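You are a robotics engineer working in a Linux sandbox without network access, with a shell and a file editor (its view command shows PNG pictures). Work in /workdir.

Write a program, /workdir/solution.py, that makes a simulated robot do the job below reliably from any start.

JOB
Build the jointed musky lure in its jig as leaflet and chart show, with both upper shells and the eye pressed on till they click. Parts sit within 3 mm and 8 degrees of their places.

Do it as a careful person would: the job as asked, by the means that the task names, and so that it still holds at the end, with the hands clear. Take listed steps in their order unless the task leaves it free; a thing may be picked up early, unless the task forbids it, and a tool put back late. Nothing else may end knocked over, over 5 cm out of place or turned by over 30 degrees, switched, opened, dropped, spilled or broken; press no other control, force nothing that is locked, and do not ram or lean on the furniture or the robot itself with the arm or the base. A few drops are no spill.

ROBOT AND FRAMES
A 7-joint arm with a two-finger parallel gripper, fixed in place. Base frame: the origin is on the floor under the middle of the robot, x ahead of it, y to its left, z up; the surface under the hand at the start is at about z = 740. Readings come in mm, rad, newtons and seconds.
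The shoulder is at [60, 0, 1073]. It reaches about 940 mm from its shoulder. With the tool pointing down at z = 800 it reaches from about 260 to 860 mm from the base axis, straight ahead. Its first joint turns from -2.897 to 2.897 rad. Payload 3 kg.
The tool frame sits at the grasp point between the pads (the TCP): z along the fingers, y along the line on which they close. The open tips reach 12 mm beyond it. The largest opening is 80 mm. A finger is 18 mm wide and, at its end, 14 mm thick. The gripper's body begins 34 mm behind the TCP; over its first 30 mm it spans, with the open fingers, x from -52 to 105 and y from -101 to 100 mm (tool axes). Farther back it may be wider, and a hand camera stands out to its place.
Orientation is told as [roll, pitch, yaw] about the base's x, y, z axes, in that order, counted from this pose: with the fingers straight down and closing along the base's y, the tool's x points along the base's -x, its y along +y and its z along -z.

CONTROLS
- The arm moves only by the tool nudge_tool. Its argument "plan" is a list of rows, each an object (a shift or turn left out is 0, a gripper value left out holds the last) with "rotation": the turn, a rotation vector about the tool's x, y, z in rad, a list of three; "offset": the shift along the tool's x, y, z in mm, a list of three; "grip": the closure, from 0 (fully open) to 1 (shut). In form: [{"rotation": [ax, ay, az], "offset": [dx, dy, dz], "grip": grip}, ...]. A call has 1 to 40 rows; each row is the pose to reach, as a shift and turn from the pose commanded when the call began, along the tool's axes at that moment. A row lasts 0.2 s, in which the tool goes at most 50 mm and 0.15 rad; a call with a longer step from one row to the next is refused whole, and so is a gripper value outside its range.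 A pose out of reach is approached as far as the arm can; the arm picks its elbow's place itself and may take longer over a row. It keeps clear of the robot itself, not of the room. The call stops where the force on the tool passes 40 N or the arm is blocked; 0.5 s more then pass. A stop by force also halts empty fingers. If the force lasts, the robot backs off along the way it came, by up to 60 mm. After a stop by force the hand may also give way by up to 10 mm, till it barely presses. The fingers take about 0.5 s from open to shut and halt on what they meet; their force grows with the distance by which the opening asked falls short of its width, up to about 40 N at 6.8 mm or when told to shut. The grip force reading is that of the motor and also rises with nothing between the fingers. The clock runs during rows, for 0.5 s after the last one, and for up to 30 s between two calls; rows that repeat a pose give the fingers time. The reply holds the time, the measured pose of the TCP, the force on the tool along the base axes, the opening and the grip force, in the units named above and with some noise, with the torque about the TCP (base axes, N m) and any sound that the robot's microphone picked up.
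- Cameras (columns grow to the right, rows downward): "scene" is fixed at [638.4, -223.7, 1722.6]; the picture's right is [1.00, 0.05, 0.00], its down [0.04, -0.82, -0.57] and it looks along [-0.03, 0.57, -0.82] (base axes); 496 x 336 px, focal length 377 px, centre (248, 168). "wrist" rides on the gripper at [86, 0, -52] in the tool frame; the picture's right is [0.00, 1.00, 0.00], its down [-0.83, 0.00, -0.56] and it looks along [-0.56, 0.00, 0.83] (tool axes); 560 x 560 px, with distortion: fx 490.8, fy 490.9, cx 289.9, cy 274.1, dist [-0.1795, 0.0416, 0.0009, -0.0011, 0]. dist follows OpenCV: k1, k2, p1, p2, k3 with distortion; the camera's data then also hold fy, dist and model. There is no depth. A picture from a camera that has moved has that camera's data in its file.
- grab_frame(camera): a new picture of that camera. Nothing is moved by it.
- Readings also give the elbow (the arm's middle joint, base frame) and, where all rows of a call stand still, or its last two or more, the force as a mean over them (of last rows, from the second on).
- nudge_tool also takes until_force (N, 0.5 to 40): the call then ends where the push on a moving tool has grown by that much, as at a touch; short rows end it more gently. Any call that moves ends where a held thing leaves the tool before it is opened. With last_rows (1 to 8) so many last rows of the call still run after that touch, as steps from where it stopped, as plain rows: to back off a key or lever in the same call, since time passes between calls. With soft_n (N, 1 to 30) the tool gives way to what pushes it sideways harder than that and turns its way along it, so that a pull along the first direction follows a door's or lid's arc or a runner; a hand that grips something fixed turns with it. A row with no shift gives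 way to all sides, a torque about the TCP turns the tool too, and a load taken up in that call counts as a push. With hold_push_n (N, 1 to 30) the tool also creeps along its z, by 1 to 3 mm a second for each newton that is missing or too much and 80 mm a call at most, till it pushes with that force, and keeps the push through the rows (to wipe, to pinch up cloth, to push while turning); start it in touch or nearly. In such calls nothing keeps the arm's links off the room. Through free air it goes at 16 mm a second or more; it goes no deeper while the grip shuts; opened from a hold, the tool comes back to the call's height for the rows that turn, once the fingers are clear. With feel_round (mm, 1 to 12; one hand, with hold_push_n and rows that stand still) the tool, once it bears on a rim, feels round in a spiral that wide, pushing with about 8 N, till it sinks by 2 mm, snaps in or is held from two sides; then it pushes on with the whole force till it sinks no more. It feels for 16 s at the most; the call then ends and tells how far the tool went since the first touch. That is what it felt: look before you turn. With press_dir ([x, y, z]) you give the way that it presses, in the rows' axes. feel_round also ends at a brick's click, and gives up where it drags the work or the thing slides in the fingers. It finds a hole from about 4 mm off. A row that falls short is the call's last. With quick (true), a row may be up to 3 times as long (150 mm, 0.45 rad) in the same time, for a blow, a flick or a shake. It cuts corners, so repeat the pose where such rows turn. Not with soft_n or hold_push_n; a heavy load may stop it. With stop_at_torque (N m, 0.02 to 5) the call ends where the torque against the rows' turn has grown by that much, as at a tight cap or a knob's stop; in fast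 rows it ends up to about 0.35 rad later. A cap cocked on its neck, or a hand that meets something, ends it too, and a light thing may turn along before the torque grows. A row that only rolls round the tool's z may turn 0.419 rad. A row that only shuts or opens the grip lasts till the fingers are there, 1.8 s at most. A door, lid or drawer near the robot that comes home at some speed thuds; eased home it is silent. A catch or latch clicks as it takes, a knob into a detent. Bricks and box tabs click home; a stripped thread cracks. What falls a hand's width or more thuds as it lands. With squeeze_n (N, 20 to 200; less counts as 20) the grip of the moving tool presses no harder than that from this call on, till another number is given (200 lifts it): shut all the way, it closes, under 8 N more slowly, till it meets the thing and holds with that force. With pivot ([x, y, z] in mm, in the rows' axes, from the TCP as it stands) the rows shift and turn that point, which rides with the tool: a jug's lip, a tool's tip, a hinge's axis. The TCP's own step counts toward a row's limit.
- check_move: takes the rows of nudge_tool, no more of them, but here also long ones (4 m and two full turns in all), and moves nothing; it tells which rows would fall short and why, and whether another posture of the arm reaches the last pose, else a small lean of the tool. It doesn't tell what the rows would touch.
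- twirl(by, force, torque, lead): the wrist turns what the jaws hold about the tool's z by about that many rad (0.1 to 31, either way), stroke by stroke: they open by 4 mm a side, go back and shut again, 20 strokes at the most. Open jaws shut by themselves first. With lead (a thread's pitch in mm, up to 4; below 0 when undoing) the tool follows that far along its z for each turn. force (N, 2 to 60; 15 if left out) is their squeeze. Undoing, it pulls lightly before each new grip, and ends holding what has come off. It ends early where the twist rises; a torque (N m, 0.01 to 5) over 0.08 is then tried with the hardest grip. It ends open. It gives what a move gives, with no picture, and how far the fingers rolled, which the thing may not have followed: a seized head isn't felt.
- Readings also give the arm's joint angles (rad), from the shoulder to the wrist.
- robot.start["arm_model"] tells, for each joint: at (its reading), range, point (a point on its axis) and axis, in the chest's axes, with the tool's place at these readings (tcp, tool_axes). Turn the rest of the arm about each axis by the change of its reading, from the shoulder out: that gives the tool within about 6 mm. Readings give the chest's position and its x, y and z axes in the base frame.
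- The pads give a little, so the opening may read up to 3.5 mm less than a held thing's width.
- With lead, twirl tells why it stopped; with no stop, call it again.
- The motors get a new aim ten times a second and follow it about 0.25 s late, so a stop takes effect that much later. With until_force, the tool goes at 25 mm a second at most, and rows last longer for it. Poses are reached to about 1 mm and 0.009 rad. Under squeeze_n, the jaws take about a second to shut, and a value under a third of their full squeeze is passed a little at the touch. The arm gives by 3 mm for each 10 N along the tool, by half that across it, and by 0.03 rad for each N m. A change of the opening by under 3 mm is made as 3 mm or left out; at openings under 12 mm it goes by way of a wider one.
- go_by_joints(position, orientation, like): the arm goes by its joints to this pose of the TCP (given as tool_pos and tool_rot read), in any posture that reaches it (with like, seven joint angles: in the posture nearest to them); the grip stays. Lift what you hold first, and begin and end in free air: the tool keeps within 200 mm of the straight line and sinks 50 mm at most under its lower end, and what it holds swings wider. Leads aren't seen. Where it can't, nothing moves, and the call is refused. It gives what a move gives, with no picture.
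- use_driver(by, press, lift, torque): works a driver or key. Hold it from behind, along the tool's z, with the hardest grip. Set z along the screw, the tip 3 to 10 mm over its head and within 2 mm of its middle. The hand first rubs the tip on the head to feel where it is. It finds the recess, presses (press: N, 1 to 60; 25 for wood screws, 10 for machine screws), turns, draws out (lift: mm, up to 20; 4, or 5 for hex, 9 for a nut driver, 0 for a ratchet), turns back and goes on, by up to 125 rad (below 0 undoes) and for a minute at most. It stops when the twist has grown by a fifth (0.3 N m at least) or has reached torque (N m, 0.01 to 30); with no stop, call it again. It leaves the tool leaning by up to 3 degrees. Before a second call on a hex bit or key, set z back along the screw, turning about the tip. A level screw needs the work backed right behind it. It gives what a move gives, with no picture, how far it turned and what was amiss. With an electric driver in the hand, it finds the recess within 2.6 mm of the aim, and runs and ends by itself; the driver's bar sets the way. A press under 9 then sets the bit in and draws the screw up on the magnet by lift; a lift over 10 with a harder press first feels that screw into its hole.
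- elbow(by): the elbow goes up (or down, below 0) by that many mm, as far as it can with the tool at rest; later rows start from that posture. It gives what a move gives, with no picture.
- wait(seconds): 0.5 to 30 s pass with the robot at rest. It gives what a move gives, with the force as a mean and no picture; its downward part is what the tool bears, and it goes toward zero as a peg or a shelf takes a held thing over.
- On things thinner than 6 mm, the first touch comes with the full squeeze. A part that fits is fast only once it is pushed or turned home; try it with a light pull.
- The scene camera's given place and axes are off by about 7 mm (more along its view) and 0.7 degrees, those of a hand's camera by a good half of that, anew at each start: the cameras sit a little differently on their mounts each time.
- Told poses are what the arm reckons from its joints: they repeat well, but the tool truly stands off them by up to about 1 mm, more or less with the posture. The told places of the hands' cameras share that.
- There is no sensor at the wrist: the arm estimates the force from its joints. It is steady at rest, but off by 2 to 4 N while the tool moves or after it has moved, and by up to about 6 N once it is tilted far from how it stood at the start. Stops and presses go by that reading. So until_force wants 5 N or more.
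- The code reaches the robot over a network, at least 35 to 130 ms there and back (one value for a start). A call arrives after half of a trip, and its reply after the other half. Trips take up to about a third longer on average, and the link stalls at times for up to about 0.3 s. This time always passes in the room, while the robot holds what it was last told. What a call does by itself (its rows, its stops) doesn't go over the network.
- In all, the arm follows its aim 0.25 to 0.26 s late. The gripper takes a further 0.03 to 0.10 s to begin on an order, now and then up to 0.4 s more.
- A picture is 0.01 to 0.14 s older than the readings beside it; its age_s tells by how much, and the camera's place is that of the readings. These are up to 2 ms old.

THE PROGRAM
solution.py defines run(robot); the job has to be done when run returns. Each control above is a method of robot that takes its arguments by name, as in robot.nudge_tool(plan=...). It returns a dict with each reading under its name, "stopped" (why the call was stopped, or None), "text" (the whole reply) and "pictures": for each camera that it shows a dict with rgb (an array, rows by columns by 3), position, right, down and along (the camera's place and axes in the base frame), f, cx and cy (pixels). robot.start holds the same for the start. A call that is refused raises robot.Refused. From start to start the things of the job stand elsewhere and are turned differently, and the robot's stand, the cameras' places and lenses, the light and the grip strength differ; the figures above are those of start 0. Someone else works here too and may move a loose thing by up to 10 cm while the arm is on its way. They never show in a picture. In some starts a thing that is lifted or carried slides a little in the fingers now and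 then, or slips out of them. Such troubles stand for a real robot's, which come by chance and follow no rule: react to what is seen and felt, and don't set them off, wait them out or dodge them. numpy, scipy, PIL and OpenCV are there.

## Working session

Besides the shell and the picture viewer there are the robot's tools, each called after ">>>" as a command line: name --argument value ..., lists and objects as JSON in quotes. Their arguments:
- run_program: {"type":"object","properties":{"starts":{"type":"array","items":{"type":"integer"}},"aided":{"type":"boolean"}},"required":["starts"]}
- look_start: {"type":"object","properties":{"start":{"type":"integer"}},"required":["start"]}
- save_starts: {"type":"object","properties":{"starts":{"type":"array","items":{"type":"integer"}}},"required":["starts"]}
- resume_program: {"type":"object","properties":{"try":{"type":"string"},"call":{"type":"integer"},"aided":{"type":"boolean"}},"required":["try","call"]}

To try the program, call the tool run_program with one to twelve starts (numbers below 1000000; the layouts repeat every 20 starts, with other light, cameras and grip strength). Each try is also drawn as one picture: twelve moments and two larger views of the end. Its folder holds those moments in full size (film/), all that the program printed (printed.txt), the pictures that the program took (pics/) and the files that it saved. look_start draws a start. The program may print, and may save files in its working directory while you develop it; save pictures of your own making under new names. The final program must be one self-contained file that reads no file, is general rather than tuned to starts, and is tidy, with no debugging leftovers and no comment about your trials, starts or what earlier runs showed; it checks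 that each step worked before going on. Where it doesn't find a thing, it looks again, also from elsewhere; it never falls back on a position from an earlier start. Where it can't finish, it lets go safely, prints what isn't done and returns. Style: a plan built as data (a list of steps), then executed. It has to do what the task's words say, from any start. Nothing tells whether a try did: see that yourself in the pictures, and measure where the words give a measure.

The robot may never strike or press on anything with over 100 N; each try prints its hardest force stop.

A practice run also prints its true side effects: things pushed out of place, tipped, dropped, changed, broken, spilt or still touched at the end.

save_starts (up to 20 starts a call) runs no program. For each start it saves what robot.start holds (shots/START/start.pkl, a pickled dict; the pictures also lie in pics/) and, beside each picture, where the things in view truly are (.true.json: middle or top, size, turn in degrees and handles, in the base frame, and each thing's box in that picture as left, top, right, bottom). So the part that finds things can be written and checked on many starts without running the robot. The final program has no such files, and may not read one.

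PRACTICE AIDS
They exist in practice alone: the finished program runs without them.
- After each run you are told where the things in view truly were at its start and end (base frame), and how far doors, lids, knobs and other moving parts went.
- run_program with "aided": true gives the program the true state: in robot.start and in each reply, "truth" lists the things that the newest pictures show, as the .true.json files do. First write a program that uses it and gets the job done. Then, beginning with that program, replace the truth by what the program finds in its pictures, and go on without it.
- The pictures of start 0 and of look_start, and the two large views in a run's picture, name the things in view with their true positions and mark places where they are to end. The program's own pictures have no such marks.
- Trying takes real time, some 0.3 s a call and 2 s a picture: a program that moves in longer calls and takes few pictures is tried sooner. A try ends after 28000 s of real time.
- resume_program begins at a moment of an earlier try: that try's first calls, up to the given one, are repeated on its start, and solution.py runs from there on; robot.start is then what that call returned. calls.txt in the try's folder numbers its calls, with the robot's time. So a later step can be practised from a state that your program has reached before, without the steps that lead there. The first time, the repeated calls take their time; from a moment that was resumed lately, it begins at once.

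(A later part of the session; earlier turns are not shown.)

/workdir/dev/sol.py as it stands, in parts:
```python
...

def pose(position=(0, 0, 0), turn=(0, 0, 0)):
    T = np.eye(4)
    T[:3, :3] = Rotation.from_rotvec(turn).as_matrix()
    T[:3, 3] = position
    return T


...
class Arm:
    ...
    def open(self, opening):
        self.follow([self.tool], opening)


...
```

>>> run_program --starts '[1000,1001,1002,1003,1004,1005,1006,1007]' --aided false

```text
start 1000: the program ran to its end; ended at 426 s after 261 calls; force stops 0; side effects: none; picture: runs/026_start1000/film.png
truly, at the start (base frame, mm): lower head shell middle [226.0, 548.0, 749.0], turned 112.0 degrees; lower tail shell middle [282.0, 738.0, 749.0], turned -143.0 degrees; wire hanger middle [426.0, 308.0, 748.0], turned -179.0 degrees; joint link middle [399.0, 369.0, 748.0], turned 31.0 degrees; large ballast slug middle [804.0, 343.0, 748.0], turned -142.0 degrees; small ballast slug middle [565.0, 252.0, 748.0], turned 121.0 degrees; rattle chamber middle [571.0, 518.0, 748.0], turned -151.0 degrees; diving lip middle [731.0, 366.0, 763.0], turned -62.0 degrees; upper head shell middle [897.0, 125.0, 751.0], turned -146.0 degrees; upper tail shell middle [744.0, 210.0, 749.0], turned 29.0 degrees; glass eye middle [693.0, 294.0, 745.0], turned 48.0 degrees; slotted block middle [727.0, 363.0, 747.0], turned -62.0 degrees
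truly, at the end (base frame, mm): lower head shell middle [568.0, 387.0, 761.0], turned -45.0 degrees; lower tail shell middle [461.0, 493.0, 761.0], turned -45.0 degrees; wire hanger middle [442.0, 488.0, 769.0], turned -134.0 degrees; wire hanger middle [564.0, 359.0, 769.0], turned -131.0 degrees; wire hanger middle [627.0, 329.0, 769.0], turned -44.0 degrees; wire hanger middle [426.0, 526.0, 769.0], turned 136.0 degrees; joint link middle [502.0, 453.0, 769.0], turned -43.0 degrees; diving lip middle [578.0, 331.0, 770.0], turned -45.0 degrees; upper head shell middle [568.0, 387.0, 781.0], turned -45.0 degrees; upper tail shell middle [461.0, 493.0, 779.0], turned -44.0 degrees; glass eye middle [605.0, 350.0, 793.0], turned -11.0 degrees; slotted block middle [727.0, 363.0, 747.0], turned -62.0 degrees; lure chart middle [913.0, 440.0, 873.0], turned -43.0 degrees; leaflet middle [611.0, 807.0, 873.0], turned -43.0 degrees
The lure is built.

start 1001: the program ran to its end; ended at 422 s after 262 calls; force stops 0; side effects: none; picture: runs/026_start1001/film.png
truly, at the start (base frame, mm): lower head shell middle [229.0, 395.0, 749.0], turned 66.0 degrees; lower tail shell middle [374.0, 712.0, 749.0], turned 136.0 degrees; wire hanger middle [297.0, 603.0, 748.0], turned -66.0 degrees; wire hanger middle [312.0, 790.0, 748.0], turned 10.0 degrees; wire hanger middle [121.0, 716.0, 748.0], turned -102.0 degrees; wire hanger middle [509.0, 585.0, 748.0], turned -65.0 degrees; joint link middle [549.0, 608.0, 748.0], turned -39.0 degrees; large ballast slug middle [666.0, 227.0, 748.0], turned 22.0 degrees; small ballast slug middle [729.0, 295.0, 748.0], turned 23.0 degrees; rattle chamber middle [392.0, 384.0, 748.0], turned 5.0 degrees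; diving lip middle [610.0, 526.0, 763.0], turned -77.0 degrees; upper head shell middle [407.0, 205.0, 751.0], turned 157.0 degrees; upper tail shell middle [797.0, 336.0, 749.0], turned 101.0 degrees; glass eye middle [576.0, 242.0, 745.0], turned -61.0 degrees
truly, at the end (base frame, mm): lower head shell middle [533.0, 422.0, 761.0], turned -45.0 degrees; lower tail shell middle [426.0, 529.0, 761.0], turned -45.0 degrees; wire hanger middle [406.0, 525.0, 769.0], turned -135.0 degrees; wire hanger middle [591.0, 364.0, 769.0], turned -46.0 degrees; wire hanger middle [391.0, 562.0, 769.0], turned 136.0 degrees; wire hanger middle [529.0, 394.0, 769.0], turned -135.0 degrees; joint link middle [467.0, 489.0, 769.0], turned -46.0 degrees; diving lip middle [542.0, 366.0, 770.0], turned -45.0 degrees; upper head shell middle [533.0, 422.0, 781.0], turned -45.0 degrees; upper tail shell middle [426.0, 529.0, 779.0], turned -45.0 degrees; glass eye middle [570.0, 386.0, 793.0], turned -60.0 degrees; slotted block middle [606.0, 525.0, 747.0], turned -77.0 degrees; leaflet middle [534.0, 855.0, 873.0], turned -45.0 degrees; lure chart middle [881.0, 541.0, 873.0], turned -40.0 degrees
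The lure is built.

start 1002: the program ran to its end; ended at 430 s after 272 calls; force stops 0; side effects: none; picture: runs/026_start1002/film.png
truly, at the start (base frame, mm): lower head shell middle [218.0, 577.0, 749.0], turned 30.0 degrees; lower tail shell middle [364.0, 820.0, 749.0], turned 119.0 degrees; large ballast slug middle [640.0, 272.0, 748.0], turned 42.0 degrees; diving lip middle [691.0, 512.0, 763.0], turned -61.0 degrees; upper head shell middle [727.0, 195.0, 751.0], turned -124.0 degrees; upper tail shell middle [518.0, 236.0, 749.0], turned 68.0 degrees; glass eye middle [737.0, 88.0, 745.0], turned 68.0 degrees
truly, at the end (base frame, mm): lower head shell middle [533.0, 423.0, 761.0], turned -45.0 degrees; lower tail shell middle [425.0, 529.0, 761.0], turned -44.0 degrees; wire hanger middle [528.0, 395.0, 769.0], turned -131.0 degrees; wire hanger middle [405.0, 524.0, 769.0], turned -132.0 degrees; wire hanger middle [390.0, 561.0, 769.0], turned 137.0 degrees; wire hanger middle [590.0, 364.0, 769.0], turned -46.0 degrees; joint link middle [467.0, 489.0, 769.0], turned -44.0 degrees; diving lip middle [542.0, 366.0, 770.0], turned -45.0 degrees; upper head shell middle [533.0, 423.0, 781.0], turned -45.0 degrees; upper tail shell middle [425.0, 529.0, 779.0], turned -44.0 degrees; glass eye middle [569.0, 386.0, 793.0], turned 99.0 degrees; slotted block middle [686.0, 510.0, 747.0], turned -61.0 degrees; lure chart middle [886.0, 536.0, 873.0], turned -48.0 degrees
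Trying again: the small slug is not in the fingers.
The lure is built.

start 1003: the program ran to its end; ended at 501 s after 315 calls; force stops 0; side effects: none; picture: runs/026_start1003/film.png
truly, at the start (base frame, mm): lower head shell middle [306.0, 426.0, 749.0], turned -15.0 degrees; lower tail shell middle [230.0, 650.0, 749.0], turned -150.0 degrees; wire hanger middle [333.0, 623.0, 748.0], turned -42.0 degrees; wire hanger middle [361.0, 822.0, 748.0], turned 75.0 degrees; wire hanger middle [340.0, 735.0, 748.0], turned -70.0 degrees; joint link middle [299.0, 794.0, 748.0], turned -116.0 degrees; large ballast slug middle [424.0, 288.0, 748.0], turned -20.0 degrees; small ballast slug middle [607.0, 137.0, 748.0], turned 3.0 degrees; rattle chamber middle [629.0, 460.0, 748.0], turned -27.0 degrees; diving lip middle [719.0, 433.0, 763.0], turned -17.0 degrees; upper head shell middle [829.0, 259.0, 751.0], turned -56.0 degrees; upper tail shell middle [725.0, 176.0, 749.0], turned -56.0 degrees; glass eye middle [504.0, 306.0, 745.0], turned 158.0 degrees; slotted block middle [717.0, 429.0, 747.0], turned -17.0 degrees
truly, at the end (base frame, mm): lower head shell middle [568.0, 387.0, 761.0], turned -45.0 degrees; lower tail shell middle [461.0, 494.0, 761.0], turned -44.0 degrees; wire hanger middle [426.0, 527.0, 769.0], turned 137.0 degrees; wire hanger middle [441.0, 490.0, 769.0], turned -137.0 degrees; wire hanger middle [626.0, 329.0, 769.0], turned -45.0 degrees; wire hanger middle [563.0, 360.0, 769.0], turned -135.0 degrees; joint link middle [502.0, 454.0, 769.0], turned 134.0 degrees; diving lip middle [577.0, 331.0, 770.0], turned -45.0 degrees; upper head shell middle [568.0, 387.0, 781.0], turned -44.0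 degrees; upper tail shell middle [461.0, 494.0, 779.0], turned -45.0 degrees; glass eye middle [605.0, 351.0, 793.0], turned -157.0 degrees; slotted block middle [717.0, 429.0, 747.0], turned -17.0 degrees; lure chart middle [912.0, 492.0, 873.0], turned -51.0 degrees; leaflet middle [575.0, 832.0, 873.0], turned -46.0 degrees
The lure is built.

start 1004: the program ran to its end; ended at 443 s after 271 calls; force stops 0; side effects: none; picture: runs/026_start1004/film.png
truly, at the start (base frame, mm): lower head shell middle [229.0, 414.0, 749.0], turned -29.0 degrees; lower tail shell middle [396.0, 672.0, 749.0], turned 18.0 degrees; wire hanger middle [376.0, 391.0, 748.0], turned 119.0 degrees; joint link middle [294.0, 697.0, 748.0], turned 156.0 degrees; large ballast slug middle [579.0, 577.0, 748.0], turned -93.0 degrees; small ballast slug middle [703.0, 306.0, 748.0], turned -56.0 degrees; rattle chamber middle [757.0, 383.0, 748.0], turned 31.0 degrees; diving lip middle [719.0, 456.0, 763.0], turned -33.0 degrees; upper head shell middle [690.0, 206.0, 751.0], turned 126.0 degrees; upper tail shell middle [662.0, 98.0, 749.0], turned 122.0 degrees; glass eye middle [761.0, 245.0, 745.0], turned 25.0 degrees
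truly, at the end (base frame, mm): lower head shell middle [568.0, 387.0, 761.0], turned -45.0 degrees; lower tail shell middle [461.0, 494.0, 761.0], turned -45.0 degrees; wire hanger middle [563.0, 359.0, 769.0], turned -134.0 degrees; wire hanger middle [442.0, 489.0, 769.0], turned -135.0 degrees; wire hanger middle [426.0, 527.0, 769.0], turned 136.0 degrees; wire hanger middle [627.0, 329.0, 769.0], turned -45.0 degrees; joint link middle [502.0, 453.0, 769.0], turned 134.0 degrees; diving lip middle [577.0, 331.0, 770.0], turned -45.0 degrees; upper head shell middle [568.0, 387.0, 781.0], turned -45.0 degrees; upper tail shell middle [461.0, 494.0, 779.0], turned -44.0 degrees; glass eye middle [605.0, 350.0, 793.0], turned 40.0 degrees; slotted block middle [716.0, 452.0, 747.0], turned -33.0 degrees; leaflet middle [574.0, 812.0, 873.0], turned -41.0 degrees; lure chart middle [905.0, 498.0, 873.0], turned -45.0 degrees
The lure is built.

start 1005: the program ran to its end; ended at 550 s after 324 calls; force stops 0; side effects: none; picture: runs/026_start1005/film.png
truly, at the start (base frame, mm): lower head shell middle [313.0, 383.0, 749.0], turned -105.0 degrees; lower tail shell middle [237.0, 660.0, 749.0], turned -69.0 degrees; wire hanger middle [123.0, 681.0, 748.0], turned -135.0 degrees; joint link middle [156.0, 554.0, 748.0], turned -70.0 degrees; large ballast slug middle [518.0, 159.0, 748.0], turned -105.0 degrees; small ballast slug middle [478.0, 264.0, 748.0], turned -132.0 degrees; rattle chamber middle [456.0, 356.0, 748.0], turned -133.0 degrees; diving lip middle [624.0, 468.0, 763.0], turned -43.0 degrees; upper head shell middle [836.0, 272.0, 751.0], turned -31.0 degrees; upper tail shell middle [507.0, 602.0, 749.0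], turned 111.0 degrees; glass eye middle [586.0, 565.0, 745.0], turned -131.0 degrees
truly, at the end (base frame, mm): lower head shell middle [497.0, 458.0, 761.0], turned -45.0 degrees; lower tail shell middle [391.0, 564.0, 761.0], turned -45.0 degrees; wire hanger middle [370.0, 560.0, 769.0], turned -135.0 degrees; wire hanger middle [356.0, 597.0, 769.0], turned 136.0 degrees; wire hanger middle [492.0, 432.0, 769.0], turned -135.0 degrees; wire hanger middle [555.0, 401.0, 769.0], turned -44.0 degrees; joint link middle [432.0, 524.0, 769.0], turned 136.0 degrees; diving lip middle [506.0, 402.0, 770.0], turned -45.0 degrees; upper head shell middle [497.0, 458.0, 781.0], turned -45.0 degrees; upper tail shell middle [391.0, 564.0, 779.0], turned -45.0 degrees; glass eye middle [534.0, 422.0, 793.0], turned -113.0 degrees; slotted block middle [621.0, 464.0, 747.0], turned -43.0 degrees; leaflet middle [470.0, 894.0, 873.0], turned -39.0 degrees; lure chart middle [857.0, 581.0, 873.0], turned -35.0 degrees
Trying again: the part has slipped from the fingers.
Trying again: the lower tail shell is not where it was.
Trying again: the joint link has slid in the fingers.
The lure is built.

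start 1006: the program ran to its end; ended at 489 s after 283 calls; force stops 0; side effects: none; picture: runs/026_start1006/film.png
truly, at the start (base frame, mm): lower head shell middle [218.0, 437.0, 749.0], turned 104.0 degrees; lower tail shell middle [226.0, 645.0, 749.0], turned 108.0 degrees; wire hanger middle [304.0, 681.0, 748.0], turned 12.0 degrees; wire hanger middle [296.0, 504.0, 748.0], turned 138.0 degrees; wire hanger middle [406.0, 660.0, 748.0], turned -27.0 degrees; wire hanger middle [336.0, 786.0, 748.0], turned -72.0 degrees; joint link middle [526.0, 619.0, 748.0], turned -118.0 degrees; large ballast slug middle [745.0, 282.0, 748.0], turned 101.0 degrees; small ballast slug middle [489.0, 580.0, 748.0], turned -149.0 degrees; rattle chamber middle [729.0, 323.0, 748.0], turned 45.0 degrees; diving lip middle [659.0, 466.0, 763.0], turned -75.0 degrees; upper head shell middle [564.0, 112.0, 751.0], turned 174.0 degrees; upper tail shell middle [773.0, 80.0, 749.0], turned 31.0 degrees; glass eye middle [838.0, 175.0, 745.0], turned -87.0 degrees
truly, at the end (base frame, mm): lower head shell middle [532.0, 423.0, 761.0], turned -45.0 degrees; lower tail shell middle [425.0, 530.0, 761.0], turned -45.0 degrees; wire hanger middle [405.0, 526.0, 769.0], turned -135.0 degrees; wire hanger middle [390.0, 564.0, 769.0], turned 136.0 degrees; wire hanger middle [528.0, 395.0, 769.0], turned -133.0 degrees; wire hanger middle [591.0, 365.0, 769.0], turned -47.0 degrees; joint link middle [466.0, 489.0, 769.0], turned 134.0 degrees; diving lip middle [542.0, 368.0, 770.0], turned -44.0 degrees; upper head shell middle [532.0, 423.0, 781.0], turned -44.0 degrees; upper tail shell middle [425.0, 530.0, 779.0], turned -45.0 degrees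; glass eye middle [570.0, 387.0, 793.0], turned -39.0 degrees; slotted block middle [654.0, 465.0, 747.0], turned -75.0 degrees; leaflet middle [536.0, 831.0, 873.0], turned -49.0 degrees; lure chart middle [894.0, 512.0, 873.0], turned -33.0 degrees
Trying again: the lower tail shell is not where it was.
The lure is built.

start 1007: the program ran to its end; ended at 487 s after 287 calls; force stops 0; side effects: none; picture: runs/026_start1007/film.png
truly, at the start (base frame, mm): lower head shell middle [186.0, 701.0, 749.0], turned -45.0 degrees; lower tail shell middle [88.0, 664.0, 749.0], turned -25.0 degrees; wire hanger middle [339.0, 796.0, 748.0], turned -167.0 degrees; wire hanger middle [343.0, 702.0, 748.0], turned -112.0 degrees; joint link middle [458.0, 647.0, 748.0], turned 82.0 degrees; large ballast slug middle [357.0, 450.0, 748.0], turned -21.0 degrees; small ballast slug middle [633.0, 355.0, 748.0], turned -178.0 degrees; rattle chamber middle [689.0, 328.0, 748.0], turned -34.0 degrees; diving lip middle [589.0, 572.0, 763.0], turned -61.0 degrees; upper head shell middle [490.0, 266.0, 751.0], turned 127.0 degrees; upper tail shell middle [758.0, 227.0, 749.0], turned 113.0 degrees; glass eye middle [525.0, 591.0, 745.0], turned -79.0 degrees; slotted block middle [585.0, 570.0, 747.0], turned -61.0 degrees
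truly, at the end (base frame, mm): lower head shell middle [498.0, 458.0, 761.0], turned -45.0 degrees; lower tail shell middle [390.0, 565.0, 761.0], turned -45.0 degrees; wire hanger middle [556.0, 400.0, 769.0], turned -45.0 degrees; wire hanger middle [492.0, 431.0, 769.0], turned -136.0 degrees; wire hanger middle [371.0, 560.0, 769.0], turned -134.0 degrees; wire hanger middle [355.0, 598.0, 769.0], turned 136.0 degrees; joint link middle [431.0, 524.0, 769.0], turned -46.0 degrees; diving lip middle [507.0, 402.0, 770.0], turned -45.0 degrees; upper head shell middle [498.0, 458.0, 781.0], turned -44.0 degrees; upper tail shell middle [390.0, 565.0, 779.0], turned -44.0 degrees; glass eye middle [535.0, 421.0, 793.0], turned 162.0 degrees; slotted block middle [585.0, 570.0, 747.0], turned -61.0 degrees; lure chart middle [831.0, 566.0, 873.0], turned -40.0 degrees; leaflet middle [504.0, 895.0, 873.0], turned -51.0 degrees
Trying again: the upper tail shell is not where it was.
Trying again: the upper tail shell is not where it was.
The lure is built.
```

View /workdir/runs/026_start1005/film.png

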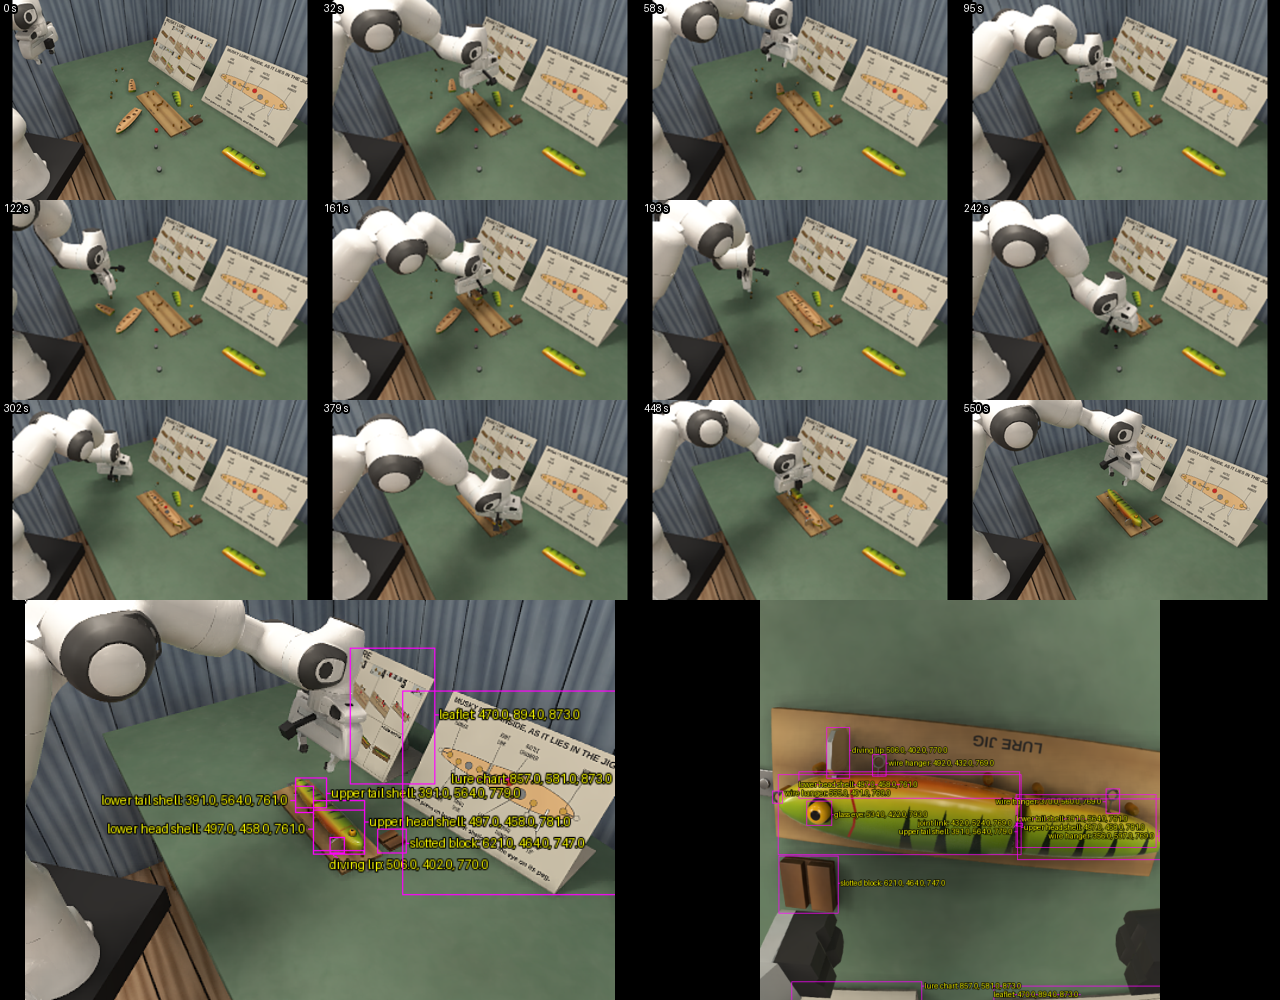

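```bash
cd /workdir; ls runs/026_start1005 runs/026_start1005/film; ls runs/026_start1005/pics | tail -8; ls runs/026_start1005/pics | wc -l; tail -60 runs/026_start1005/calls.txt | cut -c1-160
```

```text
runs/026_start1005:
calls.txt
film
film.png
pics
printed.txt
solution.py

runs/026_start1005/film:
00_0s.png
01_32s.png
02_58s.png
03_95s.png
04_122s.png
05_161s.png
06_193s.png
07_242s.png
08_302s.png
09_379s.png
10_448s.png
11_550s.png
352_wrist.json
352_wrist.png
360_wrist.json
360_wrist.png
362_wrist.json
362_wrist.png
364_wrist.json
364_wrist.png
204
265 452.9 s nudge_tool
266 454.4 s nudge_tool
267 456.0 s nudge_tool
268 456.1 s grab_frame
269 460.2 s nudge_tool
270 460.4 s grab_frame
271 464.5 s nudge_tool
272 464.6 s grab_frame
273 468.3 s nudge_tool
274 468.4 s grab_frame
275 469.5 s nudge_tool
276 471.7 s nudge_tool
277 473.2 s nudge_tool
278 473.4 s grab_frame
279 474.6 s nudge_tool
280 478.7 s nudge_tool
281 481.2 s nudge_tool
282 482.6 s nudge_tool
283 484.2 s nudge_tool
284 487.4 s nudge_tool
285 487.6 s grab_frame
286 491.7 s nudge_tool
287 491.9 s grab_frame
288 494.8 s nudge_tool
289 494.9 s grab_frame
290 496.0 s nudge_tool
291 498.0 s nudge_tool
292 499.5 s nudge_tool
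293 499.6 s grab_frame
294 500.9 s nudge_tool
295 505.2 s nudge_tool
296 505.3 s grab_frame
297 506.8 s nudge_tool
298 509.7 s nudge_tool
299 511.2 s nudge_tool
300 512.8 s nudge_tool
301 513.0 s grab_frame
302 514.9 s nudge_tool
303 515.0 s grab_frame
304 518.4 s nudge_tool
305 518.5 s grab_frame
306 519.6 s nudge_tool
307 521.6 s nudge_tool
308 522.6 s nudge_tool
309 522.8 s grab_frame
310 524.1 s nudge_tool
311 527.1 s nudge_tool
312 527.2 s grab_frame
313 528.7 s nudge_tool
314 531.2 s nudge_tool
315 533.9 s nudge_tool
316 536.9 s nudge_tool
317 538.9 s nudge_tool
318 541.1 s nudge_tool
319 542.7 s nudge_tool
320 542.8 s grab_frame
321 545.7 s nudge_tool
322 545.9 s grab_frame
323 549.8 s nudge_tool
324 549.9 s grab_frame
```

```bash
cd /workdir; cat runs/026_start1005/pics/352_wrist.json; cat > dev/inside.py <<'EOF'
"""montage of the pictures taken just before the shells are closed: python3 dev/inside.py OUT RUN..."""
import sys, glob, json, cv2, numpy as np
def red(im):
    b,g,r=[im[...,i].astype(int) for i in range(3)]
    return ((r>2.6*g)&(r>2.6*b)&(r>70))
tiles=[]
for run in sys.argv[2:]:
    fs=sorted(glob.glob(f'runs/{run}/pics/*_wrist.json'),key=lambda f:int(f.split('/')[-1].split('_')[0]))
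    pick=[]
    for f in fs:
        j=json.load(open(f)); p=np.array(j['position']); a=np.array(j['along'])
        hit=p+a*(758-p[2])/a[2]
        off=abs((hit[0]+hit[1])-955)/2**.5
        if abs(p[2]-970)<8 and -0.985<a[2]<-0.93 and off<45: pick.append((f,hit))
    print(run,[(f.split('/')[-1][:3],h[:2].round().tolist()) for f,h in pick])
    for f,h in pick[-2:]:
        im=cv2.imread(f.replace('.json','.png'))[170:380,20:560]
        im=cv2.resize(im,None,fx=1.15,fy=1.15,interpolation=cv2.INTER_CUBIC)
        cv2.putText(im,run[4:]+' '+f.split('/')[-1][:3],(4,16),0,0.55,(255,255,255),1)
        tiles.append(im)
if len(tiles)%2: tiles.append(0*tiles[0])
cv2.imwrite(sys.argv[1],np.vstack([np.hstack(tiles[i:i+2]) for i in range(0,len(tiles),2)]))
EOF
python3 dev/inside.py dev/in_a.png 026_start100{0,1,2,3}; python3 dev/inside.py dev/in_b.png 026_start100{4,5,6,7}
```

```text
{"position": [534.8, 335.2, 879.2], "right": [-1.0, -0.0021, -0.0016], "down": [-0.0025, 0.8264, 0.5631], "along": [0.0001, 0.5631, -0.8264], "f": 490.8, "cx": 289.9, "cy": 274.1, "fy": 490.9, "dist": [-0.1795, 0.0416, 0.0009, -0.0011, 0], "model": "radial", "age_s": 0.09}026_start1000 [('213', [453.0, 486.0]), ('232', [560.0, 381.0]), ('249', [558.0, 379.0])]
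026_start1001 [('226', [418.0, 518.0]), ('240', [418.0, 518.0]), ('258', [523.0, 413.0])]
026_start1002 [('251', [418.0, 517.0]), ('268', [524.0, 414.0])]
026_start1003 [('277', [450.0, 484.0]), ('294', [557.0, 379.0]), ('310', [555.0, 379.0])]
026_start1004 [('247', [452.0, 482.0]), ('265', [557.0, 378.0])]
026_start1005 [('290', [382.0, 554.0]), ('307', [488.0, 450.0]), ('323', [489.0, 449.0])]
026_start1006 [('257', [416.0, 518.0]), ('278', [522.0, 415.0])]
026_start1007 [('229', [384.0, 554.0]), ('246', [383.0, 554.0]), ('263', [383.0, 553.0]), ('282', [487.0, 448.0])]
```

```bash
cd /workdir; python3 - <<'EOF'
import re
s=open('dev/inside.py').read()
s=s.replace("for f,h in pick[-2:]:","mid=(min(h[0] for f,h in pick)+max(h[0] for f,h in pick))/2\n    tail=[p for p in pick if p[1][0]<mid]; head=[p for p in pick if p[1][0]>mid and p[0][-14:]>tail[0][0][-14:]]\n    for f,h in [tail[-1],head[0]]:")
open('dev/inside.py','w').write(s)
EOF
python3 dev/inside.py dev/in_a.png 026_start100{0,1,2,3} >/dev/null; python3 dev/inside.py dev/in_b.png 026_start100{4,5,6,7} > /dev/null
```

```text
(no output)
```

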